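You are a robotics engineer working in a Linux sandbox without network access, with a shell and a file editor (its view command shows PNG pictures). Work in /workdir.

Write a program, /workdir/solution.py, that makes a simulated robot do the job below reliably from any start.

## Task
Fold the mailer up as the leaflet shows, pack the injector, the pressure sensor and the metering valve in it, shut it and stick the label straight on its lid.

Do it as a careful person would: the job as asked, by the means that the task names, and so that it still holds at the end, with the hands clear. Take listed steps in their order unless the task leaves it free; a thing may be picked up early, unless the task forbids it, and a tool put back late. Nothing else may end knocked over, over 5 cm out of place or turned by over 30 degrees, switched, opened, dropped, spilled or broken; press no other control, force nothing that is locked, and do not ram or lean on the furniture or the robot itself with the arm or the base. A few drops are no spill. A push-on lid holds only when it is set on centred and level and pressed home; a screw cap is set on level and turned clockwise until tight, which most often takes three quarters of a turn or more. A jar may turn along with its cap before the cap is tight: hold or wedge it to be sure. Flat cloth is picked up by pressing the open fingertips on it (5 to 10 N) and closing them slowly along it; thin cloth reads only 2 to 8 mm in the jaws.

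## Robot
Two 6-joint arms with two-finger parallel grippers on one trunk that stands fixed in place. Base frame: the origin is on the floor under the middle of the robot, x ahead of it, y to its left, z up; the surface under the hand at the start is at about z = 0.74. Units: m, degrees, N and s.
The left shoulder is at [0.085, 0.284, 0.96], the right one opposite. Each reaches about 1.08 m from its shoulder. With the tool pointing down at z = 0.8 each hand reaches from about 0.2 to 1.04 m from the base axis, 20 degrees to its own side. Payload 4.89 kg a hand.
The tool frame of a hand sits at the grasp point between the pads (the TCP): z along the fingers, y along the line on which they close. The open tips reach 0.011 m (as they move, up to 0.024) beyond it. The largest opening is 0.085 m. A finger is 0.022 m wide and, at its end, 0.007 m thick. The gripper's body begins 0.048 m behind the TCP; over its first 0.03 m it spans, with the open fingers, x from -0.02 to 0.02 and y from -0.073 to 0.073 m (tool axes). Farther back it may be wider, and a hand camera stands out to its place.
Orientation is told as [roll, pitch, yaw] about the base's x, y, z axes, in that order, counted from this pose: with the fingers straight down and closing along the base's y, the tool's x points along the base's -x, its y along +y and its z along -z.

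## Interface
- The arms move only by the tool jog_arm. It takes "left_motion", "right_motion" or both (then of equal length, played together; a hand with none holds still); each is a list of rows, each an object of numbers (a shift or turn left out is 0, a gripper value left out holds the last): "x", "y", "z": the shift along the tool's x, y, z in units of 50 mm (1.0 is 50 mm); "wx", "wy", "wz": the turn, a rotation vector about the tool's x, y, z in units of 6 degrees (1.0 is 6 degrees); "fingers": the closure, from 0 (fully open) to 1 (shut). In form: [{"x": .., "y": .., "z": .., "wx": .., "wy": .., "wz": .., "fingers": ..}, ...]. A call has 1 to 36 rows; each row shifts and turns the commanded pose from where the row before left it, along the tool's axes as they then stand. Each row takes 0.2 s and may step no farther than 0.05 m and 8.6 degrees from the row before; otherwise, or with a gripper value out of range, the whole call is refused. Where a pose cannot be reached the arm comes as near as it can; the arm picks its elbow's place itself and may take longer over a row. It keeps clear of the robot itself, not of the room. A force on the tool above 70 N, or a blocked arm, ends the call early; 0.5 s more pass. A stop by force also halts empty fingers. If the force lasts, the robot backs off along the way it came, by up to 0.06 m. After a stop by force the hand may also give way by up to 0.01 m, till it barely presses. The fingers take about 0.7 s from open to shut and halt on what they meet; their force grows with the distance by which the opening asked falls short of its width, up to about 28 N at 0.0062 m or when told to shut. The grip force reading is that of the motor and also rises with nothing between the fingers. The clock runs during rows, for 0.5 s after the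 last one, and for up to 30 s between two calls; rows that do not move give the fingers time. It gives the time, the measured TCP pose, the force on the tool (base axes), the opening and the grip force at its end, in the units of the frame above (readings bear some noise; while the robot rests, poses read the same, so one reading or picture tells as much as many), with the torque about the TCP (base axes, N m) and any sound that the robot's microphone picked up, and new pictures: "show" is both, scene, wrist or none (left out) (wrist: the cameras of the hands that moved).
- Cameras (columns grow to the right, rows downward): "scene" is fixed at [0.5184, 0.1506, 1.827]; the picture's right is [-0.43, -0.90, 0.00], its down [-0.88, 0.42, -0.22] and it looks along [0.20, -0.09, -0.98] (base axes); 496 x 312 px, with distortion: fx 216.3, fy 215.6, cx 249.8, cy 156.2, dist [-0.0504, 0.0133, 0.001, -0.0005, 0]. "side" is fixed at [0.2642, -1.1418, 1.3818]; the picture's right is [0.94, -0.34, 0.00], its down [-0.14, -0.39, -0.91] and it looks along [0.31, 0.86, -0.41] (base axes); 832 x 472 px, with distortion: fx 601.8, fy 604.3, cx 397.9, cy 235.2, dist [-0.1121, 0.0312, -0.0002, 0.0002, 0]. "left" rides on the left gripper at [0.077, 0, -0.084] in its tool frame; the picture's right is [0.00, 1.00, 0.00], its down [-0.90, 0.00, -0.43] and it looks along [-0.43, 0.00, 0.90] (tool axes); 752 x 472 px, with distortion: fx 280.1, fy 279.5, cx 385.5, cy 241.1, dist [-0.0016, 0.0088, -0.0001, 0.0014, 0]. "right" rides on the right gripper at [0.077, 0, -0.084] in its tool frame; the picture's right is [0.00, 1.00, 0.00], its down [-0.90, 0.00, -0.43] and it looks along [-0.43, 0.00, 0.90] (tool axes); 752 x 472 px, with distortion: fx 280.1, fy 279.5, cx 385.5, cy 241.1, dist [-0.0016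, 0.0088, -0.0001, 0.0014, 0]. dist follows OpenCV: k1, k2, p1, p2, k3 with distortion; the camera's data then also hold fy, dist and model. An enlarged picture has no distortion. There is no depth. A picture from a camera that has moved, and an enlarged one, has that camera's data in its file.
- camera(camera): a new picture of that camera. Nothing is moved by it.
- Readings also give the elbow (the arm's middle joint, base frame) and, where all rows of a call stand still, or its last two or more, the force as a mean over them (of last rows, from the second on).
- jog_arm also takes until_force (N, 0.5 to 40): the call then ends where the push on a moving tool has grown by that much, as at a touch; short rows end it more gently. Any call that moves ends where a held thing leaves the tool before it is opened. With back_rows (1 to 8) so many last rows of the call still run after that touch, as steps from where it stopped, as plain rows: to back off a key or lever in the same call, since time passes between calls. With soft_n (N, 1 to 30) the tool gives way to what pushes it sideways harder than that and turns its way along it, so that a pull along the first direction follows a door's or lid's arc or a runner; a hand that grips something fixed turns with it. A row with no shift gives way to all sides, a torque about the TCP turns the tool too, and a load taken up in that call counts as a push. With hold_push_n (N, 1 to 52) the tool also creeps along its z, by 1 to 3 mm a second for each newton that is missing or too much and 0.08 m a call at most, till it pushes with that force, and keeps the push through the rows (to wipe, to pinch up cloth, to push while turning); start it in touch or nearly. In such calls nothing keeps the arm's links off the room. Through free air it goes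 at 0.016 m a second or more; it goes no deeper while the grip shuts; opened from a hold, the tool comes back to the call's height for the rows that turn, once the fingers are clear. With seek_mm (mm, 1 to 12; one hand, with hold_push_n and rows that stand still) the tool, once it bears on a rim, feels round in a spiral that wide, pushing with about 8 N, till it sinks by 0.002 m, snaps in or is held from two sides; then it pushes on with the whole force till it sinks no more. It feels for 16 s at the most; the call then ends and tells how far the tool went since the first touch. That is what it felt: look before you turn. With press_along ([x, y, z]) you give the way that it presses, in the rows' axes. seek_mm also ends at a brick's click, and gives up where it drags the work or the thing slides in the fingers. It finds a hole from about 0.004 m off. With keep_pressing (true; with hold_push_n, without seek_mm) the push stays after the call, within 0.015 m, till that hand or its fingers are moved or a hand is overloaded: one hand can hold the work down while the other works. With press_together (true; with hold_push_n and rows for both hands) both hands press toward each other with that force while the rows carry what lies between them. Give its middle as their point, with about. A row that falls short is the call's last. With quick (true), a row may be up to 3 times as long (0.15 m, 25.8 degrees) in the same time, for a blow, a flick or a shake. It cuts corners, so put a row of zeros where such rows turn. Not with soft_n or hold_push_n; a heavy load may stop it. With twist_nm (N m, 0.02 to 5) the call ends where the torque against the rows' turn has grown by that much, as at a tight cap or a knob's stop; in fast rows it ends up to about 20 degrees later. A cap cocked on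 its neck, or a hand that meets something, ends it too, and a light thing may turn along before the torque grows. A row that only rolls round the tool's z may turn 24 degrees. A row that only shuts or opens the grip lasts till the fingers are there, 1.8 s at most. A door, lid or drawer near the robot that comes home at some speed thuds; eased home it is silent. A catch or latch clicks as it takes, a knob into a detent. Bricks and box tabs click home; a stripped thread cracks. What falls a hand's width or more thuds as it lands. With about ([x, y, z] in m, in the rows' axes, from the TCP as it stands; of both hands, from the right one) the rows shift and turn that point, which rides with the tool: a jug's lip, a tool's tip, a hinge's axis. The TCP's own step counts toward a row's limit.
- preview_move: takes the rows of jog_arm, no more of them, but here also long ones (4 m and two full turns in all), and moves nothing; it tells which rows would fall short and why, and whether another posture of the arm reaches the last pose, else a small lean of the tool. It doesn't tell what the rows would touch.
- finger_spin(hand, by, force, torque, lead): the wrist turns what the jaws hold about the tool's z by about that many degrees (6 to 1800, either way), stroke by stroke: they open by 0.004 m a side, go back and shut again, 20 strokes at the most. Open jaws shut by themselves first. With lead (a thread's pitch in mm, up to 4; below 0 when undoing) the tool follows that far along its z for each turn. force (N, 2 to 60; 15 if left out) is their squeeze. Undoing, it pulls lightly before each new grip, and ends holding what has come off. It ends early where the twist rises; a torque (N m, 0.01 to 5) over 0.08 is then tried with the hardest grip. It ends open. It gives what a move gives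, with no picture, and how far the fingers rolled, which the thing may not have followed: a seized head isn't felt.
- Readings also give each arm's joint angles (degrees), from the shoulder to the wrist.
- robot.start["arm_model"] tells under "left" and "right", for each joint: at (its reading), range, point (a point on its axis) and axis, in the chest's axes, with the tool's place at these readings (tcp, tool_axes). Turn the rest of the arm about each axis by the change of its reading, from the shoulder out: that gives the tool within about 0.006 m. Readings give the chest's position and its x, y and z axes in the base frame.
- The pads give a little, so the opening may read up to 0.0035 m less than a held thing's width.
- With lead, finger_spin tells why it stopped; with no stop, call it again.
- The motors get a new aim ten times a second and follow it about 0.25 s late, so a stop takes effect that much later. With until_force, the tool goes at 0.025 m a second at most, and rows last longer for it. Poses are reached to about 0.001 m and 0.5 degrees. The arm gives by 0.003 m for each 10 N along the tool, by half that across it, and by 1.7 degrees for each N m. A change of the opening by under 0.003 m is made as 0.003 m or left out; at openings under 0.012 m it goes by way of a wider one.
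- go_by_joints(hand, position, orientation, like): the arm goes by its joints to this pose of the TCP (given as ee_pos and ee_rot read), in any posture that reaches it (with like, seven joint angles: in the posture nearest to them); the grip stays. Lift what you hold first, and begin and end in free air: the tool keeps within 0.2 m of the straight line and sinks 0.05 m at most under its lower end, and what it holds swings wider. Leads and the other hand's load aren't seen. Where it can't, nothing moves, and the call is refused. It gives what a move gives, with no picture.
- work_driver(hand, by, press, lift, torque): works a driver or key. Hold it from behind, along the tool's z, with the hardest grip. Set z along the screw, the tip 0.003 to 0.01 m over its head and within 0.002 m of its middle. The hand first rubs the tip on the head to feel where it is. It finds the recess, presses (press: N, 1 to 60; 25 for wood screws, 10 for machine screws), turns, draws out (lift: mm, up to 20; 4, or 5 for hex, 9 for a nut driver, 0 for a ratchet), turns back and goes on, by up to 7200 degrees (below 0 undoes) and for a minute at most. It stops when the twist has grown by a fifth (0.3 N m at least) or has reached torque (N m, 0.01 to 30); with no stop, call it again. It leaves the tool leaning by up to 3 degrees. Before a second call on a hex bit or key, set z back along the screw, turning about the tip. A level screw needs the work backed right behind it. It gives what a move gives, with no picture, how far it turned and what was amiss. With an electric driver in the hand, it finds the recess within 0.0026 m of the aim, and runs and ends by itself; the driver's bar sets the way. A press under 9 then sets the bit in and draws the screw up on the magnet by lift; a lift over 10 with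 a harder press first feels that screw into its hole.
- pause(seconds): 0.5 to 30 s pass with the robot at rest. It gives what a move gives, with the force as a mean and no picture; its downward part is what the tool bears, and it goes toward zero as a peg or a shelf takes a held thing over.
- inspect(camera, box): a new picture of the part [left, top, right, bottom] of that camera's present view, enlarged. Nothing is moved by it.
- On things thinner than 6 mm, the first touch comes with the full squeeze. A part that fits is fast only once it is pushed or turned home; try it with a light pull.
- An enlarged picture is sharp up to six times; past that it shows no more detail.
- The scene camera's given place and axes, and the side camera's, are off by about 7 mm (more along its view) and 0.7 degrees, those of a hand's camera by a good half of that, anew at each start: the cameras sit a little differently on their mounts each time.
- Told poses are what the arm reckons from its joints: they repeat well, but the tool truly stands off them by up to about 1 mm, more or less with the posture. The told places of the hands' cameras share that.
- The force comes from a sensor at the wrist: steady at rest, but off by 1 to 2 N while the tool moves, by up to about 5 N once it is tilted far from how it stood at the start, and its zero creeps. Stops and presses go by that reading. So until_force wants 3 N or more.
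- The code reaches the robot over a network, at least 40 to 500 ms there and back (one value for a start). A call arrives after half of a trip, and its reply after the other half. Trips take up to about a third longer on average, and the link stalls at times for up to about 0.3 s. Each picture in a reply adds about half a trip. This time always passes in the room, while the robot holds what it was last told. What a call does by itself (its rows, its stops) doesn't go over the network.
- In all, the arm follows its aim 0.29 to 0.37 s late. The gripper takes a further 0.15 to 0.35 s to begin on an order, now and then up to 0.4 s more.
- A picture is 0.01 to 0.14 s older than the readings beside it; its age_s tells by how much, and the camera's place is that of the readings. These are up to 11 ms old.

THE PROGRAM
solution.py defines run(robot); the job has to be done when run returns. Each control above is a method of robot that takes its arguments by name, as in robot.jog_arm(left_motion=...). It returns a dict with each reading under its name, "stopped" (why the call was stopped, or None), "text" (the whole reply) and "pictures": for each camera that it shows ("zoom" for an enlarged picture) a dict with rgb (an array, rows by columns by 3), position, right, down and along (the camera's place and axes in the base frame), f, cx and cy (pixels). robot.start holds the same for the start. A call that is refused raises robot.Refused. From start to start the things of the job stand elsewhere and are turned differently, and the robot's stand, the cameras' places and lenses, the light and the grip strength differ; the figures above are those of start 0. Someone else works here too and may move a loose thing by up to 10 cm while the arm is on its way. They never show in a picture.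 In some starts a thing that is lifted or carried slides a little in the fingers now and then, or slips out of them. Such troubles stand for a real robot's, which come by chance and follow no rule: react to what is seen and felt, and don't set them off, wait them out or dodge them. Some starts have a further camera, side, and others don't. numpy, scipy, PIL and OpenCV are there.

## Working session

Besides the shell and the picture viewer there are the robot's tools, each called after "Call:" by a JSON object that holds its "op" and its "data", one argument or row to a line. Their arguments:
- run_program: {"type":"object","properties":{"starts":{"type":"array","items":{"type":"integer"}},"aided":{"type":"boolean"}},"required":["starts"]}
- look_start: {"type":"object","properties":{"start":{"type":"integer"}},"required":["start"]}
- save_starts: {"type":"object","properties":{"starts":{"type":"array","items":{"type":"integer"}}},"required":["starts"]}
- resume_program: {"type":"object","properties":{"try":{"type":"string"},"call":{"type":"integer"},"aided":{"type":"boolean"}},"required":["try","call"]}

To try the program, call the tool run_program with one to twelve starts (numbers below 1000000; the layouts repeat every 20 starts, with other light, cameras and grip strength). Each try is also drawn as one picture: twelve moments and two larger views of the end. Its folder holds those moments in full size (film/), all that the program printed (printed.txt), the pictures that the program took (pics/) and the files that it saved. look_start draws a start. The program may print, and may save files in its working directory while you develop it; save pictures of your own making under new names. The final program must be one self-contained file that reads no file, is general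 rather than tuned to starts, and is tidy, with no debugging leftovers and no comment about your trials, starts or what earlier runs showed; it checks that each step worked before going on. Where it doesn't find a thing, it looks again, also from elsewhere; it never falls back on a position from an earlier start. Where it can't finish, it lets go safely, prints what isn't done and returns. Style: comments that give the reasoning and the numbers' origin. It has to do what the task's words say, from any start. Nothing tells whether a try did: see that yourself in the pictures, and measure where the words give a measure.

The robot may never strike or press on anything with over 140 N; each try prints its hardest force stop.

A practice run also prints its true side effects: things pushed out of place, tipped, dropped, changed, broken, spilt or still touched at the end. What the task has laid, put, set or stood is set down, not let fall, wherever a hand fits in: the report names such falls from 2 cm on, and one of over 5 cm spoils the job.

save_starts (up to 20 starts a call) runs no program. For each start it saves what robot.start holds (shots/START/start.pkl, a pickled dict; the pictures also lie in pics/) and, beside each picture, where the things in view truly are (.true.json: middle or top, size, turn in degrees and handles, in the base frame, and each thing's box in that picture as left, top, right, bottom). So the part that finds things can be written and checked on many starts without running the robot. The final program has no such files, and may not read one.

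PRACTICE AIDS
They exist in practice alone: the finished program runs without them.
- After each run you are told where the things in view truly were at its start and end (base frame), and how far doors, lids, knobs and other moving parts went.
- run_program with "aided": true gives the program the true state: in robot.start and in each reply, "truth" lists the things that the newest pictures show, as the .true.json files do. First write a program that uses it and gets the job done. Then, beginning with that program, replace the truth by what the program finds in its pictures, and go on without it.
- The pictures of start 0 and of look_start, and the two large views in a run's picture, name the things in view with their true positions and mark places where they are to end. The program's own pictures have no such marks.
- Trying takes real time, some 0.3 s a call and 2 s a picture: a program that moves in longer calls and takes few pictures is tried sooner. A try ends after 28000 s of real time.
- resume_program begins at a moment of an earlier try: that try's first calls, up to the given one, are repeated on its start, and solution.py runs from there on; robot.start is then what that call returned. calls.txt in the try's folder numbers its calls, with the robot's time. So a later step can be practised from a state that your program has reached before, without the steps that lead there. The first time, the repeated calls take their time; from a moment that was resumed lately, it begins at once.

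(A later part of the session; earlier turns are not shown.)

```bash
cd /workdir && cat f/b_rig.py f/i_fold.py
```

```text
# ---------------------------------------------------------------- the arms

class Bump(Exception):
    """A hand was stopped by something in its way."""


class Rig:
    """Moves the hands through waypoints (TCP, tool axes, opening). What a waypoint leaves out or
    gives as None stays as it was, so () is a fifth of a second at rest."""

    def __init__(self, robot):
        self.robot, self.reply = robot, robot.start
        self.aim = {s: self.pose(s) for s in HAND}
        self.clicks = 0

    def pose(self, s):
        roll, pitch, yaw = self.reply[HAND[s] + '_ee_rot']
        return ((V(*self.reply[HAND[s] + '_ee_pos']) - TABLE_TOP) * 1000,
                rot('z', yaw) @ rot('y', pitch) @ rot('x', roll) @ DOWN)

    def force(self, s):
        return V(*self.reply[HAND[s] + '_contact_force'])

    def gap(self, s):
        return self.reply[HAND[s] + '_finger_gap'] * 1000

    def tip(self, s):
        p, axes = self.pose(s)
        return p + axes[:, 2] * tip_reach(min(max(self.gap(s), 0), OPEN))

    def sync(self, s):
        """Takes the measured pose for the commanded one, which stops and presses change."""
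        self.aim[s] = self.pose(s)

    def subdivide(self, paths, step, turn):
        """The same paths in steps short enough for a row, as many for one hand as for the other."""
        fine, now = {s: [] for s in paths}, dict(self.aim)
        for i in range(max(map(len, paths.values()))):
            legs, count = {}, 1
            for s, path in paths.items():
                p, axes, gap = (*(path[i] if i < len(path) else ()), None, None, None)[:3]
                p0, axes0 = now[s]
                now[s] = (p0 if p is None else p, axes0 if axes is None else axes)
                shift, swing = now[s][0] - p0, Rotation.from_matrix(axes0.T @ now[s][1]).as_rotvec(degrees=True)
                count = max(count, math.ceil(max(np.linalg.norm(shift) / step, np.linalg.norm(swing) / turn) - 1e-6))
                legs[s] = p0, axes0, shift, swing, gap
            for s, (p0, axes0, shift, swing, gap) in legs.items():
                fine[s] += [(p0 + shift * k, axes0 @ turned(swing * k), gap) for k in np.arange(1, count + 1) / count]
        return fine

    def rows(self, s, path):
        rows, (p0, axes0) = [], self.aim[s]
        for p, axes, gap in path:
            swing = Rotation.from_matrix(axes0.T @ axes).as_rotvec(degrees=True)
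            rows.append(dict(zip(('x', 'y', 'z', 'wx', 'wy', 'wz'), np.r_[(p - p0) @ axes0 / 50, swing / 6].tolist())))
            if gap is not None:
                rows[-1]['fingers'] = float(np.clip(1 - gap / OPEN, 0, 1))
            p0, axes0 = p, axes
        return rows

    def move(self, paths, step=40, turn=8, carrying=False, **options):
        """Plays a path for each side in paths. Returns None, 'touch' where until_force ended it,
        or 'lost' where the thing it was carrying left the fingers."""
        paths, restarts = self.subdivide(paths, step, turn), 0
        while any(paths.values()):
            motions = {HAND[s] + '_motion': self.rows(s, path[:36]) for s, path in paths.items()}
            self.reply = self.robot.jog_arm(**motions, **options)
            self.clicks += 'click' in self.reply['text']
            stopped = self.reply['stopped']
            DEV.reply(self, paths, options)  #dev
            if 'out of reach' in self.reply['text'] and not stopped:
                short = max(np.linalg.norm(self.pose(s)[0] - path[:36][-1][0]) for s, path in paths.items())
                stopped = 'out of reach' if short > 8 else None
            if not stopped:
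                self.aim.update({s: path[:36][-1][:2] for s, path in paths.items()})
                paths = {s: path[36:] for s, path in paths.items()}
                continue
            for s in HAND:
                self.sync(s)
            if 'as was asked' in stopped:
                return 'touch'
            if 'left the tool' not in stopped or restarts > 5:
                raise Bump(stopped)
            if carrying:
                return 'lost'
            # Card that slides out from between the fingers also counts as a loss, and is none.
            row = re.search(r'row (\d+)', stopped)
            done, restarts = int(row.group(1)) - 1 if row else 0, restarts + 1
            paths = self.subdivide({s: path[done:] or path[-1:] for s, path in paths.items()}, step, turn)
        return None

    def go(self, s, *path, **options):
        return self.move({s: list(path)}, **options)

    def press(self, s, force, *path, **options):
        """Pushes straight down with that force, along a path or on the spot till the hand is next moved."""
        down = (-UP @ self.aim[s][1]).tolist()
        if path:
            self.go(s, *path, hold_push_n=force, press_along=down, **options)
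        else:
            self.go(s, *[()] * options.get('rows', 5), hold_push_n=force, press_along=down, keep_pressing=True)

    def lift_off(self, s, height=110, gap=None):
        """Ends a press. The commanded pose is only known again once the hand is free."""
        self.sync(s)
        p = self.aim[s][0]
        self.go(s, (p + 45 * UP,), (), step=9)
        self.sync(s)
        self.go(s, (p + height * UP, None, gap))



# ---------------------------------------------------------------- holding the mailer down
# Folding a crease takes 3 to 25 N and the mailer weighs next to nothing, so one hand always holds it.

def astride(job, s, u, v=18, lean=10, force=40):
    """Two open fingertips on the floor, far enough apart to keep the mailer from turning."""
    at = lambda z: job.box.at((u, v, z), tool(-90, lean), OPEN, on=UP)
    job.rig.go(s, at(110 if lean < 45 else 25), at(8))
    job.rig.go(s, at(-4), step=4)
    job.rig.press(s, force)


def flat_side(s, lean, spin):
    """The side of the shut fingers toward an end wall, the wrist tipped forward off the lid."""
    return rot('x', 14) @ sided(s, 0, lean, spin)


def pin(job, s):
    """The shut fingers on the floor at one end, once the walls leave no room for open ones."""
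    b = job.box
    at = lambda z: b.at((s * 63, 4, z), flat_side(s, 8, 90), on=UP)
    job.rig.go(s, b.at((s * 95, -30, 130), tool(-90, 20)), at(100), at(10))
    job.rig.go(s, at(-4), step=4)
    job.rig.press(s, 40)


def brace(job, s):
    """A fingertip on the upper edge of each ear at one end. Closing them pulls both long walls upright."""
    b, rig = job.box, job.rig

    def at(wall, down):
        lean = np.clip((wall - 69) * 0.45, 0, 10)
        # The spot on the ear lies 42.8 up its wall and 31 in from it.
        v, z = HALF_WIDTH + 42.8 * cosd(wall) - 31 * sind(wall), CARD / 2 + 42.8 * sind(wall) + 31 * cosd(wall)
        return b.at((s * WALL_LENGTH, 0.4 * lean, z - down), tool(-90, lean, 90 * s), 2 * (v - PAD_THICKNESS))

    rig.go(s, at(56, -70), at(56, -6))
    rig.go(s, at(56, 13), step=4)
    rig.go(s, *[at(wall, 13) for wall in (62, 68, 74, 80, 86, 91, 96)], (), (), (), ())
    rig.go(s, at(93, 12), (), ())
    job.mailer.update({'front wall': 90, 'back wall': 90})


def steady(job, s):
    """The shut fingers on top of an end roll, clear of the lid."""
    b, axes = job.box, sided(s, 0, 20, 90)
    job.rig.go(s, b.at((s * 150, -10, 170), axes), b.at((s * 115, 0, 85), axes), b.at((s * 104, 0, 62), axes))
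    job.rig.go(s, b.at((s * 104, 0, 51), axes), step=4)
    job.rig.press(s, 25)


def let_go(job, folded=None):
    if job.holding:
        for s in job.holding:
            job.rig.lift_off(s, 125)
        job.holding.clear()
        job.look(folded)


def take_hold(job, s, way, *where):
    """Holds the mailer in one of these ways, and looks whether it still lay where the hand came down."""
    for _ in range(4):
        if job.holding.get(s) == (way, *where):
            return
        let_go(job)
        before = job.box
        way(job, s, *where)
        job.holding[s] = (way, *where)
        job.look()
        if np.linalg.norm(before.local(job.box.origin)) > 14:
            let_go(job)
    raise GiveUp('the mailer could not be held')


def slide(job, s, overhang):
    """The holding hand drags the mailer till the middle of its base is that far behind the table's edge."""
    by = job.edge + overhang - job.mailer['x']
    job.rig.press(s, 40, (job.rig.aim[s][0] + V(by, 0, 0),), step=6)
    job.mailer['x'] += by
    let_go(job)


# ---------------------------------------------------------------- the long walls and their ears
# A crease springs back to 0.55 of how far it was bent, less 5 degrees. So the walls are bent as far
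# as their flat ears allow and the ears right over, and they rest at about 60 and 90 degrees.

def long_wall(side, angle, height, u):
    """A point on the outside of the back (+1) or front (-1) wall, and that face's normal."""
    up, normal = V(0, side * cosd(angle), sind(angle)), V(0, side * sind(angle), -cosd(angle))
    return V(u, side * HALF_WIDTH, CARD / 2) + height * up + CARD / 2 * normal, normal


def edge_at(job, u):
    """The v at which the table's edge passes under the mailer."""
    b = job.box
    return (job.edge - b.world((u, 0, 0))[0]) / b.axes[0, 1]


def raise_back_wall(job):
    """Pressing on the overhang tips the blank about the table's edge, so that a left finger gets
    under the tuck flap. It lifts lid and wall as one, then pushes the wall itself over."""
    b, rig, edge = job.box, job.rig, edge_at(job, -20)
    scooping, pushing = tool(180, 52), tool(160, 50, 4)

    def tipping(angle, off=0):
        normal = V(0, -sind(angle), cosd(angle))
        p = V(-20, edge, 0) + (edge + 78) * V(0, -cosd(angle), -sind(angle)) + (CARD + off) * normal
        return b.at(p, tool(-90, 40), on=normal)

    def scoop(u, z):
        return b.at((u, 211, z), scooping, OPEN, on=UP, finger=-UP)

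    def lift(angle, height=163, axes=scooping):
        p, normal = long_wall(1, angle, height, -72)
        return b.at(p + normal * 16 * cosd(angle), axes, OPEN, on=normal, finger=-UP)

    def push(angle, height=42, u=-70):
        p, normal = long_wall(1, angle, height, u)
        return b.at(p, pushing, on=normal)

    rig.move({1: [tipping(0, 110), tipping(0, 10)], -1: [scoop(-115, 110), scoop(-115, 3)]})
    rig.go(1, *map(tipping, range(0, 13, 3)))
    rig.go(-1, scoop(-72, 3))
    rig.go(1, *map(tipping, range(9, -1, -3)), tipping(0, 20))
    astride(job, 1, -20, 0, 58, 28)
    rig.go(-1, *map(lift, range(15, 76, 15)), lift(90, 163, pushing), lift(92, 95, pushing), (None, None, 0))
    rig.go(-1, *map(push, (94, 105, 120, 130, 140, 146)))
    rig.go(-1, *map(push, (130, 110, 90, 72, 66)), push(66, 55, -175), b.at((-175, -10, 130), sided(-1, 0, 35)))
    rig.lift_off(1, 60)
    job.look({'back wall': 65})


def raise_front_wall(job):
    """The right fingers come up from under the overhang. They lean no more than they must, as the
    wrist would otherwise come down on the robot's own plate."""
    take_hold(job, -1, astride, -100)
    b, rig = job.box, job.rig

    def push(angle, lean=38, height=42):
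        p, normal = long_wall(-1, angle, height, 10)
        return b.at(p, tool(-90, lean), on=normal)

    rig.go(1, *[b.at(p, tool(-90, 38)) for p in ((50, -145, 70), (10, -122, 0), (10, -104, -17))],
           push(0, 38, 46), *map(push, range(20, 101, 20)), push(120, 35), push(135, 30), push(146, 30, 44))
    rig.go(1, *[push(angle, 30) for angle in (125, 100, 75)], b.at((10, -95, 70), tool(-90, 30)), b.at((120, -110, 150), tool()))
    job.look({'front wall': 66})


def fold_ears(job, s):
    """The shut fingers sweep each ear round its crease. The wall gives way inward as they do."""
    take_hold(job, -s, astride, -s * 100)
    b, rig = job.box, job.rig

    def at(side, wall, fold, toward, lean, off=0):
        hinge, normal = long_wall(side, wall, 14, s * WALL_LENGTH)
        out, face = V(s, 0, 0) * cosd(fold) - normal * sind(fold), V(s, 0, 0) * sind(fold) + normal * cosd(fold)
        return b.at(hinge - CARD / 2 * normal + 32 * out + (CARD / 2 + off) * face, sided(s, toward, lean), on=face)

    rig.go(s, *[b.at(p, sided(s, -70, 28)) for p in ((s * 135, -105, 90), (s * 134, -80, 15))],
           *[at(-1, *step) for step in ((78, 10, -70, 28), (78, 40, -45, 30), (76, 70, -20, 30), (74, 100, 0, 28),
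                                        (71, 130, 10, 18), (67, 155, 20, 8), (62, 175, 0, 0))])
    rig.go(s, at(-1, 76, 150, 0, 0, 8), b.at((s * 70, -15, 75), tool()))
    rig.go(s, *[b.at(p, sided(s, 10, 48)) for p in ((s * 170, 0, 75), (s * 170, 88, 40), (s * 132, 84, 16))],
           *[at(1, *step) for step in ((76, 10, 10, 48), (76, 40, 5, 46), (74, 70, -10, 40), (72, 100, -30, 30),
                                       (69, 130, -50, 20), (65, 155, -70, 15), (60, 175, -70, 15))])
    rig.go(s, at(1, 74, 150, -70, 15, 8), b.at((s * 70, 10, 85), sided(s, -70, 15)))
    job.look({f'{HAND[s]} front ear': 89, f'{HAND[s]} back ear': 89, 'front wall': 56, 'back wall': 57})


# ---------------------------------------------------------------- the end walls

def end_flap(s, outer, bend, reach, v):
    """A point on the outside of an inner end wall and that face's normal, with the outer wall raised
    by outer and the two creases above it bent by bend together."""
    toward = lambda angle: V(s * cosd(angle), 0, sind(angle))
    normal = -toward(outer + bend + 90)
    return (V(s * HALF_LENGTH, v, CARD / 2) + OUTER_WALL * toward(outer) + WALL_TOP * toward(outer + bend / 2)
            + reach * toward(outer + bend) + CARD / 2 * normal), normal


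def raise_end_wall(job, s):
    """From under its overhanging corner. It then rests at about 50 degrees, with room behind it."""
    # The right hand is still astride the right ears when the left wall is raised.
    spot = 100 if s < 0 else -35
    take_hold(job, -s, astride, spot)
    if not -26 < edge_at(job, s * 192) < -7:
        slide(job, -s, job.mailer['x'] - job.edge + edge_at(job, s * 192) + OVERHANG)
        take_hold(job, -s, astride, spot)
    b, rig, u, v = job.box, job.rig, s * 197, edge_at(job, s * 192) - 15

    def at(outer, bend, reach, v, toward, lean, off=0):
        p, normal = end_flap(s, outer, bend, reach, v)
        return b.at(p + off * normal, sided(s, toward, lean, -toward), on=normal)

    under = ((u + s * 45, v - 12, 110), (u + s * 45, v - 12, -5), (u + s * 28, v - 8, -19), (u, v, -19), (u, v, 0), (u - s * 4, v, 20))
    rig.go(s, *[b.at(p, sided(s, -16, 53, 16)) for p in under],
           at(35, 0, 32, -26, -16, 54), at(50, 0, 32, -24, -14, 54), at(65, 0, 34, -20, -10, 50),
           at(80, 0, 36, -12, -5, 42), at(97, 10, 38, 0, 0, 32), at(104, 25, 38, 0, 0, 25))
    rig.go(s, at(90, 10, 38, 0, 0, 35), at(70, 0, 38, 0, 0, 48), at(50, 0, 42, 0, 0, 55, 5), b.at((s * 190, -30, 150), sided(s, 0, 30)))
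    job.look({f'{HAND[s]} outer wall': 50})


def roll_over(job, s):
    """Pushes the outer wall up and the inner wall over the ears and down between the long walls."""
    b = job.box

    def at(outer, bend, reach, lean):
        p, normal = end_flap(s, outer, bend, reach, -2)
        return b.at(p, flat_side(s, lean, -90 * s), on=normal)

    job.rig.go(s, b.at((s * 228, -20, 140), flat_side(s, 30, -90 * s)), b.at((s * 222, -2, 36), flat_side(s, 42, -90 * s)),
               at(32, 4, 36, 42), at(45, 6, 34, 44), at(60, 3, 34, 44), at(75, 6, 38, 42), at(90, 12, 42, 36), at(92, 45, 44, 28))
    job.rig.go(s, at(91, 70, 43, 18), at(91, 90, 41, 8))
    job.rig.go(s, at(91, 110, 38, 2), at(90, 135, 34, 0))


def latch(job, s, braced):
    """The inner wall's tab scrapes along the floor to its slot. A finger that drags downward meanwhile
    jams it, so each push starts a little above where the fingertip is. Once the foot is home the
    wall is dragged down into the slot, and its top is pressed till it clicks."""
    b, rig = job.box, job.rig
    at = lambda u, z, lean=0: b.at((s * (u - PAD_HALF_WIDTH), -2, z), flat_side(s, lean, -90 * s))
    here = lambda: b.local(rig.tip(s))[::2] * (s, 1) + (PAD_HALF_WIDTH, 0)
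    aim = 84
    rig.go(s, at(69, 24, -3), at(69, 12, -7), at(aim, 13, -7), step=5)
    for _ in range(8):
        was, z = here()
        aim += 6.5 if aim < 95 else 2.5
        rig.go(s, at(aim, min(z + 1.5, 17), -7), step=4)
        if -s * rig.force(s) @ b.axes[:, 0] > 11 and 94 < here()[0] < was + 1:
            break
    if braced:
        rig.press(-s, 14, rows=8)    # a hard brace pinches the wall between the long ones
    u, z = here()
    rig.go(s, at(u + 4, z, -7), at(u + 4, z - 13, -7), (), step=3)
    u, z = here()
    rig.go(s, at(u - 7, z + 2, -7), at(u - 14, z + 6), at(u - 14, 70))    # back first: friction would lift it out again
    top = lambda z: b.at((s * 98, 0.12 * max(0, 56 - z), z), flat_side(s, 0, -90 * s), on=UP)
    rig.go(s, top(68), top(56), top(38), step=8)
    rig.go(s, top(56), top(75), b.at((s * 130, -25, 130), flat_side(s, 10, -90 * s)))


def roll_in(job, s):
    """The inner wall only passes between upright long walls. For the first roll the other hand
    braces them; that roll then holds them for the second."""
    braced = s > 0
    if job.mailer['x'] < job.edge + 50:
        take_hold(job, -1, astride, -35)
        slide(job, -1, 66)    # all of the floor has to be borne by the table
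    take_hold(job, -s, brace if braced else pin)
    roll_over(job, s)
    if braced:
        job.rig.press(-s, 44)
    latch(job, s, braced)
    rolled = {f'{HAND[s]} outer wall': 90, f'{HAND[s]} wall top': 94, f'{HAND[s]} inner wall': 85}
    job.look(rolled)
    if braced:
        let_go(job, {**rolled, 'front wall': 89, 'back wall': 89})
```

```bash
cd /workdir && cat build.py devhooks.py && python3 build.py over=1 && cat f/c_card.py f/e_job.py
```

```text
"""build.py [final] [last=N] [over=0/1] [resume=RUN_startS:STEP]"""
import sys, glob, re, pickle, base64
o = dict(a.split('=') if '=' in a else (a, 1) for a in sys.argv[1:])
src = ''.join(open(f).read() for f in sorted(glob.glob('f/[a-z]_*.py')))
if 'final' in o:
    src = ''.join(l for l in src.splitlines(True) if not l.rstrip().endswith('#dev'))
    assert 'DEV' not in src
else:
    res = ''
    if 'resume' in o:
        run, step = o['resume'].split(':'); st = pickle.load(open(f'runs/{run}/states.pkl', 'rb'))[int(step)]
        print('resume', run, 'call', st['call']); res = base64.b64encode(pickle.dumps(st)).decode()
    src += f"\n\nRESUME = {res!r}\nLAST = {o.get('last', 99)}\nOVERRIDE = {o.get('over', 0)}\n" + open('devhooks.py').read()
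    if 'extra' in o: src += open(o['extra']).read()
compile(src, 'solution.py', 'exec'); open('solution.py', 'w').write(src); print(len(src.splitlines()), 'lines')
import pickle, sys, base64, time
class Dev:
    def __init__(s):
        s.n = 0; s.now = {}; s.truth = {}; s.fresh = set(); s.looks = []; s.pics = []; s.states = {}; s.f = None; s.clock = 0; s.started = False
    def out(s, text):
        if s.f is None: s.f = open('log.txt', 'w')
        s.f.write(text + '\n'); s.f.flush()
    def wrap(s, job):
        robot, dev = job.robot, s
        class R:
            start, Refused = robot.start, robot.Refused
            def __getattr__(_, k):
                def call(**kw):
                    try: r = getattr(robot, k)(**kw)
                    except robot.Refused as e:
                        dev.out(f'REFUSED {k} {e}'); raise
                    dev.shot = sorted(r.get('pictures') or {}); dev.n += 1; dev.clock = r.get('clock', dev.clock); dev.note(r); return r
                return call
        job.robot = job.rig.robot = R(); s.note(robot.start)
    def note(s, r):
        s.now = {t['name']: t for t in r.get('truth') or []}
        s.truth.update(s.now); s.fresh |= set(s.now)
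    def skip(s, job, i, what):
        if not s.started:
            s.started = True; s.wrap(job)
            if RESUME:
                st = pickle.loads(base64.b64decode(RESUME)); s.first = st.pop('step'); s.n = st.pop('call')
                job.rig.aim = st.pop('aim'); job.rig.clicks = st.pop('clicks')
                job.mailer, job.mounts, job.edge, job.left_end = st['mailer'], st['mounts'], st['edge'], st['left_end']
                job.parts = {n: (Frame(*f), p) for n, (f, p) in st['parts'].items()}
                job.label, job.leaflet = Frame(*st['label']), Frame(*st['leaflet'])
                job.holding = {k: (globals()[v[0]], *v[1:]) for k, v in st['holding'].items()}
            else: s.first = 0
        if i < s.first or i > LAST: return True
        s.out(f'=== step {i} {what} call {s.n} t={s.clock:.0f}')
        if i:
            F = lambda f: (float(f.origin[0]), float(f.origin[1]), float(f.yaw), float(f.origin[2]))
            s.states[i] = dict(step=i, call=s.n, aim=dict(job.rig.aim), clicks=job.rig.clicks, mailer=dict(job.mailer), mounts={k: v.copy() for k, v in job.mounts.items()}, edge=job.edge, left_end=job.left_end,
                               parts={n: (F(f), p) for n, (f, p) in job.parts.items()}, label=F(job.label), leaflet=F(job.leaflet), holding={k: (v[0].__name__, *v[1:]) for k, v in job.holding.items()})
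            pickle.dump(s.states, open('states.pkl', 'wb'))
        return False
    @staticmethod
    def short(n): return ''.join(w[0] for w in n.split()) if ' ' in n else n
    def angles(s):
        T = s.now
        a = ' '.join(f"{s.short(n[7:])}={t['now']:.0f}" for n, t in sorted(T.items()) if abs(t.get('now', 0)) > 1.5 and n.startswith('mailer'))
        m = T.get('mailer')
        return a + (f" ({m['centre'][0] * 1000:.0f} {m['centre'][1] * 1000:.0f} {m['yaw']:.0f} t{m['tilt']})" if m else '')
    def reply(s, rig, paths, options):
        fr = sys._getframe(2)
        while fr.f_code.co_name in ('go', 'press', 'move', 'lift_off', 'pictures_from', '<lambda>'): fr = fr.f_back
        r = rig.reply; hands = ''
        for h in (-1, 1):
            aim = paths[h][:36][-1][0] if h in paths else rig.aim[h][0]
            hands += f" {'LR'[h > 0] if h in paths else 'lr'[h > 0]}{np.round(rig.force(h)).astype(int).tolist()}e{np.linalg.norm(rig.pose(h)[0] - aim):.0f}g{rig.gap(h):.0f}".replace(', ', ',')
        extra = [l[:110] for l in r['text'].split('\n') if not l.startswith(('left_', 'right_', 'chest', 'clock', 'left joints', 'right joints', 'truth')) and l.strip()]
        s.out(f"{s.n} {fr.f_code.co_name}+{fr.f_lineno - fr.f_code.co_firstlineno} t{s.clock:.0f}{hands} {s.angles()} {extra if extra else ''}")
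    def picture(s, job, side, data):
        s.pics.append((s.n, side, job.rig.gap(side)))
        s.looks.append(dict(kind='picture', pic=s.pics[-1], truth=dict(s.now), mounts={k: v.copy() for k, v in job.mounts.items()}, by=sys._getframe(3).f_code.co_name))
    def true_state(s):
        st = {n[7:]: t['now'] for n, t in s.truth.items() if n.startswith('mailer ') and 'now' in t and n in s.fresh}
        if 'mailer' in s.fresh:
            m = s.truth['mailer']; st.update(x=m['centre'][0] * 1000, y=m['centre'][1] * 1000, yaw=m['yaw'])
        return st
    def before(s, job):
        s.prior = dict(job.mailer); s.fresh = set()
    def look(s, job, pictures, folded, *a):
        tr = s.true_state()
        s.looks.append(dict(kind='look', pics=s.pics[-len(pictures):], prior=getattr(s, 'prior', None), folded=folded, est=dict(job.mailer), truth=tr, mounts={k: v.copy() for k, v in job.mounts.items()}))
        pickle.dump(s.looks, open('looks.pkl', 'wb'))
        m = job.mailer
        err = {k: (wrap(m.get(k, 0) - v) if k == 'yaw' else m.get(k, 0) - v) for k, v in tr.items()}
        text = f"LOOK {[p[0] for p in s.pics[-len(pictures):]]} ({m['x']:.1f} {m['y']:.1f} {m['yaw']:.1f}) "
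        text += ('err ' + ' '.join(f'{s.short(k)}{e:+.1f}' for k, e in err.items() if k in ('x', 'y', 'yaw') or abs(e) > 4)) if tr else ' '.join(f'{s.short(k)}={v:.0f}' for k, v in m.items() if k not in ('x', 'y', 'yaw'))
        if OVERRIDE:
            bad = [k for k, e in err.items() if abs(e) > {'x': 2.5, 'y': 2.5, 'yaw': 1.5}.get(k, 4)]
            for k in bad: m[k] = tr[k]
            if set(bad) & {'x', 'y', 'yaw'}: text += ' OVERRIDE'
        s.out(text); s.fresh = set()
    def say(s, job, text): s.out('# ' + text)
    def part(s, name, score, found):
        f, port = found; t = s.truth.get(name); text = f'PART {name} {score:.2f} port {port} {f.origin[:2].round()} {f.yaw:.0f}'
        if t: text += f" truth {f.local(V(*t['centre']) * 1000)[:2].round(1)} {wrap(t['yaw'] - f.yaw):.0f} tilt {t['tilt']} z {t['centre'][2] * 1000 - 740:.0f}"
        s.out(text)
DEV = Dev()
1588 lines

# ---------------------------------------------------------------- the mailer's shape
# Measured on pictures of the flat blank.

CARD = 2.9                                          # thickness
HALF_LENGTH, HALF_WIDTH = 103.6, 49.2               # of the base, crease to crease
WALL_LENGTH, WALL_HEIGHT = 100.2, 52.6              # long walls: half their length, and height
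OUTER_WALL, WALL_TOP, INNER_WALL = 53.1, 6.6, 51.0  # the three strips of an end roll
LID_LENGTH, LID_WIDTH = 91.5, 94.2                  # half its length, and crease to crease


def lay_out_panels():
    """name: (parent, a point of its crease, the axis it folds up about, its outline when flat)."""
    def whole(half):
        return half + [(-u, v) for u, v in reversed(half)]

    top = HALF_WIDTH + WALL_HEIGHT
    brim = top + LID_WIDTH
    panels = {
        'base': (None, (0, 0), (0, 0), whole([(HALF_LENGTH, -HALF_WIDTH), (HALF_LENGTH, HALF_WIDTH)])),
        'front wall': ('base', (0, -HALF_WIDTH), (-1, 0), whole([(WALL_LENGTH, -top), (WALL_LENGTH, -HALF_WIDTH)])),
        'back wall': ('base', (0, HALF_WIDTH), (1, 0), whole([(WALL_LENGTH, HALF_WIDTH), (WALL_LENGTH, top)])),
        'lid': ('back wall', (0, top), (1, 0), whole([(LID_LENGTH, top), (LID_LENGTH, brim)])),
        'tuck flap': ('lid', (0, brim), (1, 0), whole([(87, brim), (87, 223), (81, 237), (66, 243)]))}
    ear = [(WALL_LENGTH, 52.3), (141, 52.3), (144.5, 56), (144.5, 83.5), (119, 99.5), (WALL_LENGTH, 100.5)]
    wing = [(LID_LENGTH, 102.5), (103, 105), (112, 111), (122, 122), (135.5, 143), (135.5, 174.5), (LID_LENGTH, 191)]
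    u1, u2, u3 = HALF_LENGTH + np.cumsum([OUTER_WALL, WALL_TOP, INNER_WALL])
    for s, side in HAND.items():
        for name, parent, outline in (
                ('front ear', 'front wall', [(u, -v) for u, v in ear]),
                ('back ear', 'back wall', ear),
                ('lid wing', 'lid', wing),
                ('outer wall', 'base', [(HALF_LENGTH, -50.7), (u1, -50.7), (u1, 50.7), (HALF_LENGTH, 50.7)]),
                ('wall top', f'{side} outer wall', [(u1, -46.7), (u2, -46.7), (u2, 46.7), (u1, 46.7)]),
                ('inner wall', f'{side} wall top', [(u2, -46.5), (u3, -43.5), (u3, 43.5), (u2, 46.5)])):
            outline = [(s * u, v) for u, v in outline]
            panels[f'{side} {name}'] = (parent, outline[0], (0, -s), outline)
    return panels


PANELS = lay_out_panels()
SLABS = {name: V(*[(u, v, z) for z in (0, CARD) for u, v in panel[3]]) for name, panel in PANELS.items()}
SLAB_CORNERS = np.split(np.arange(sum(map(len, SLABS.values()))), np.cumsum([len(a) for a in SLABS.values()])[:-1])


def frame_of(state):
    return Frame(state['x'], state['y'], state['yaw'])


def corners(state):
    """The corners of all panels. A state holds x, y, yaw and the angle of each folded crease."""
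    placed = {None: (rot('z', state['yaw']), V(state['x'], state['y'], 0))}
    points = []
    for name, (parent, crease, axis, _) in PANELS.items():
        axes, shift = placed[parent]
        if state.get(name):
            fold, hinge = turned(V(*axis, 0) * state[name]), V(*crease, CARD / 2)
            axes, shift = axes @ fold, shift + axes @ (hinge - fold @ hinge)
        placed[name] = axes, shift
        points.append(SLABS[name] @ axes.T + shift)
    return np.vstack(points)


# ---------------------------------------------------------------- keeping track

POSE_SPREAD = {'x': 8, 'y': 8, 'yaw': 4}


class Job:
    """What is known about the table and the things on it, and the looks that keep it up to date."""

    def __init__(self, robot):
        self.robot, self.rig = robot, Rig(robot)
        self.mounts = {s: np.zeros(6) for s in HAND}
        self.mailer = {}        # x, y, yaw and the angles of its creases
        self.parts = {}         # name: (frame, the side that a port is on)
        self.holding = {}       # side: how that hand holds the mailer down
        self.edge = self.left_end = self.leaflet = self.label = None

    @property
    def box(self):
        return frame_of(self.mailer)

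    def angle(self, crease):
        return self.mailer.get(crease, 0.0)

    def picture(self, s):
        data = self.robot.camera(camera=HAND[s])['pictures'][HAND[s]]
        DEV.picture(self, s, data)  #dev
        return Picture(data, self.mounts[s], min(max(self.rig.gap(s), 0), OPEN))

    def pictures_from(self, waypoints):
        """Moves hands to their waypoints in free air and takes a picture with each."""
        try:
            self.rig.move({s: [waypoint] for s, waypoint in waypoints.items()})
        except Bump as why:
            if 'out of reach' not in str(why):    # a picture from short of there may do as well
                raise
        return [self.picture(s) for s in waypoints]

    def lookout(self, s):
        """Where a hand waits: clear of every fold, with the mailer in view."""
        b = self.box
        return viewpoint(b.world((s * 200, -120, 310)), b.world((s * 10, 25, 20)), b.yaw + 90 + s * 20)[:2]

    def look(self, folded=None):
        """Sees with the free hands where the mailer is and how far its creases stand.
        folded: the creases that were worked on, with the angles at which they should rest."""
        folded = folded or {}
        DEV.before(self)  #dev
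        pictures = self.pictures_from({s: self.lookout(s) for s in HAND if s not in self.holding})
        self.mailer = track_mailer(pictures, self.mailer, folded)
        DEV.look(self, pictures, folded)  #dev

    def back_off(self):
        """Lets go and lifts both hands straight out of the work."""
        for s in HAND:
            for _ in range(2):
                try:
                    self.rig.lift_off(s, max(50, 200 - self.rig.pose(s)[0][2]))
                    break
                except Bump:
                    continue
        self.holding.clear()

    def insist(self, what, act, done, tries=3):
        """Repeats an action, which ends with a look, till the look shows its result."""
        for _ in range(tries):
            DEV.say(self, 'try ' + what)  #dev
            try:
                act()
            except Bump:
                self.back_off()
                self.look()
            if done():
                return
        raise GiveUp(what)


def track_mailer(pictures, state, folded):
    between = lambda k, creases: {c: state.get(c, 0) + k * (folded[c] - state.get(c, 0)) for c in creases}
    state = max(({**state, **between(k, folded)} for k in (1, 0.5, 0)), key=lambda guess: agreement(pictures, guess))
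    state, _ = climb(pictures, state, {'x': 12, 'y': 12, 'yaw': 4, **{crease: 24 for crease in folded}}, 3)
    spread = {**POSE_SPREAD, **{crease: 6 for crease in PANELS if state.get(crease)}}
    return refine(pictures, state, spread)[0]


# ---------------------------------------------------------------- the survey

def find_blank(job):
    """Finds the flat blank and, on it, how the hand cameras really sit: its size is known, and
    views with the wrists turned both ways tell a camera's offset from the blank's place."""
    for x, y, z in ((440, 200, 480), (420, 260, 540), (520, 170, 520), (440, 200, 480)):
        wide = job.pictures_from({s: viewpoint(V(x, -s * y, z), V(x + 240, -s * (y - 50), 0)) for s in HAND})
        state, seen = search_mailer(wide, {})
        if seen < 500:    # cm^2; the blank has 960
            continue
        middle, pictures = frame_of(state).world((0, 50, 0)), list(wide)
        for back, out, up, yaw in ((-20, 240, 380, 65), (160, 130, 360, -45)):
            pictures += job.pictures_from({s: viewpoint(middle + V(-back, -s * out, up), middle, s * yaw) for s in HAND})
        for mount in job.mounts.values():
            mount[:] = 0
        state, _ = refine(pictures, state, POSE_SPREAD, list(job.mounts.values()))
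        # All views agree on one place unless someone moved the blank meanwhile.
        if all(refine([picture], state, {'x': 0.01})[1] > 50 for picture in pictures):
            job.mailer, _ = refine(pictures, state, POSE_SPREAD, list(job.mounts.values()))
            DEV.look(job, pictures, {}, False)  #dev
            return wide
    raise GiveUp('the blank was not found')


def feel_edge(job, about):
    """The table's near edge by touch, to the right of the blank. The pictures put it up to 35 mm
    too near, as they take the top's front face for table."""
    rig, y = job.rig, min(corners(job.mailer)[:, 1].min() - 40, -200)
    at = lambda x, z: Frame(x, y, 0).at((0, 0, z), DOWN)
    for x in about - V(25, 85):
        rig.go(1, at(x, 200), at(x, 12))
        if not rig.go(1, at(x, -12), step=4, until_force=5):
            touched = rig.go(1, at(x + 170, -12), step=2.5, until_force=4)
            front = rig.tip(1)[0]
            rig.go(1, at(front - 20, -12), at(front - 20, 200))
            if touched:
                return front + PAD_HALF_WIDTH
        rig.go(1, at(x, 200))
    raise GiveUp("the table's edge was not found")


def overhead(x, y, height):
    return viewpoint(V(x - 30, y, height), V(x, y, 0))


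def parts_in(picture, names):
    """The named parts that a picture shows."""
    found = {}
    for name in PATTERNS:
        matches = [(score, frame, port) for port, pattern in zip((1, -1), PATTERNS[name]) for score, frame in pattern.find(picture)]
        # The injector's yellow cap beside its black body looks a little like the sensor.
        taken = [frame.world((17, port * 21, 0)) for other, (frame, port) in found.items() if other == 'injector']
        for score, frame, port in sorted(matches, key=lambda match: -match[0]):
            if score > 0.5 and all(np.linalg.norm(frame.world((-8, 0, 0)) - cap) > 14 for cap in taken):
                found[name] = Frame(*frame.origin[:2], frame.yaw), port
                DEV.part(name, score, found[name])  #dev
                break
    return {name: found[name] for name in names if name in found}


def find_parts(job, names):
    """Looks over the left of the table, then farther round, till all the named parts are seen."""
    missing = set(names)
    for x, y, height in ((190, 300, 400), (100, 380, 330), (310, 280, 330), (120, 150, 360), (300, 100, 360), (200, -50, 420)):
        if missing:
            picture, = job.pictures_from({-1: overhead(job.edge + x, y, height)})
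            found = parts_in(picture, missing)
            job.parts.update(found)
            missing -= set(found)
    if missing:
        raise GiveUp(f'not found: {", ".join(sorted(missing))}')


def find_feeder(job):
    for x, y in ((250, -370), (160, -330), (360, -300), (330, -480), (160, -480), (250, -180)):
        picture, = job.pictures_from({1: viewpoint(V(job.edge + x - 130, y, 430), V(job.edge + x, y, 0))})
        matches = FEEDER.find(picture)
        if matches and matches[0][0] > 0.42:
            job.label = LABEL.find(picture, matches[0][1])[0][1]
            DEV.part('label', matches[0][0], (job.label, 1))  #dev
            return
    raise GiveUp('the label feeder was not found')


def survey(job):
    right, left = find_blank(job)
    about, job.left_end = table_bounds(left, right)
    job.leaflet = leaflet_foot([left, right], about)
    job.edge = about + 20
    find_parts(job, PATTERNS)
    job.edge = feel_edge(job, about)
    find_feeder(job)
    DEV.say(job, f'edge {about:.0f} {job.edge:.1f} left {job.left_end} leaflet {job.leaflet.origin.round()} {job.leaflet.yaw}')  #dev
```

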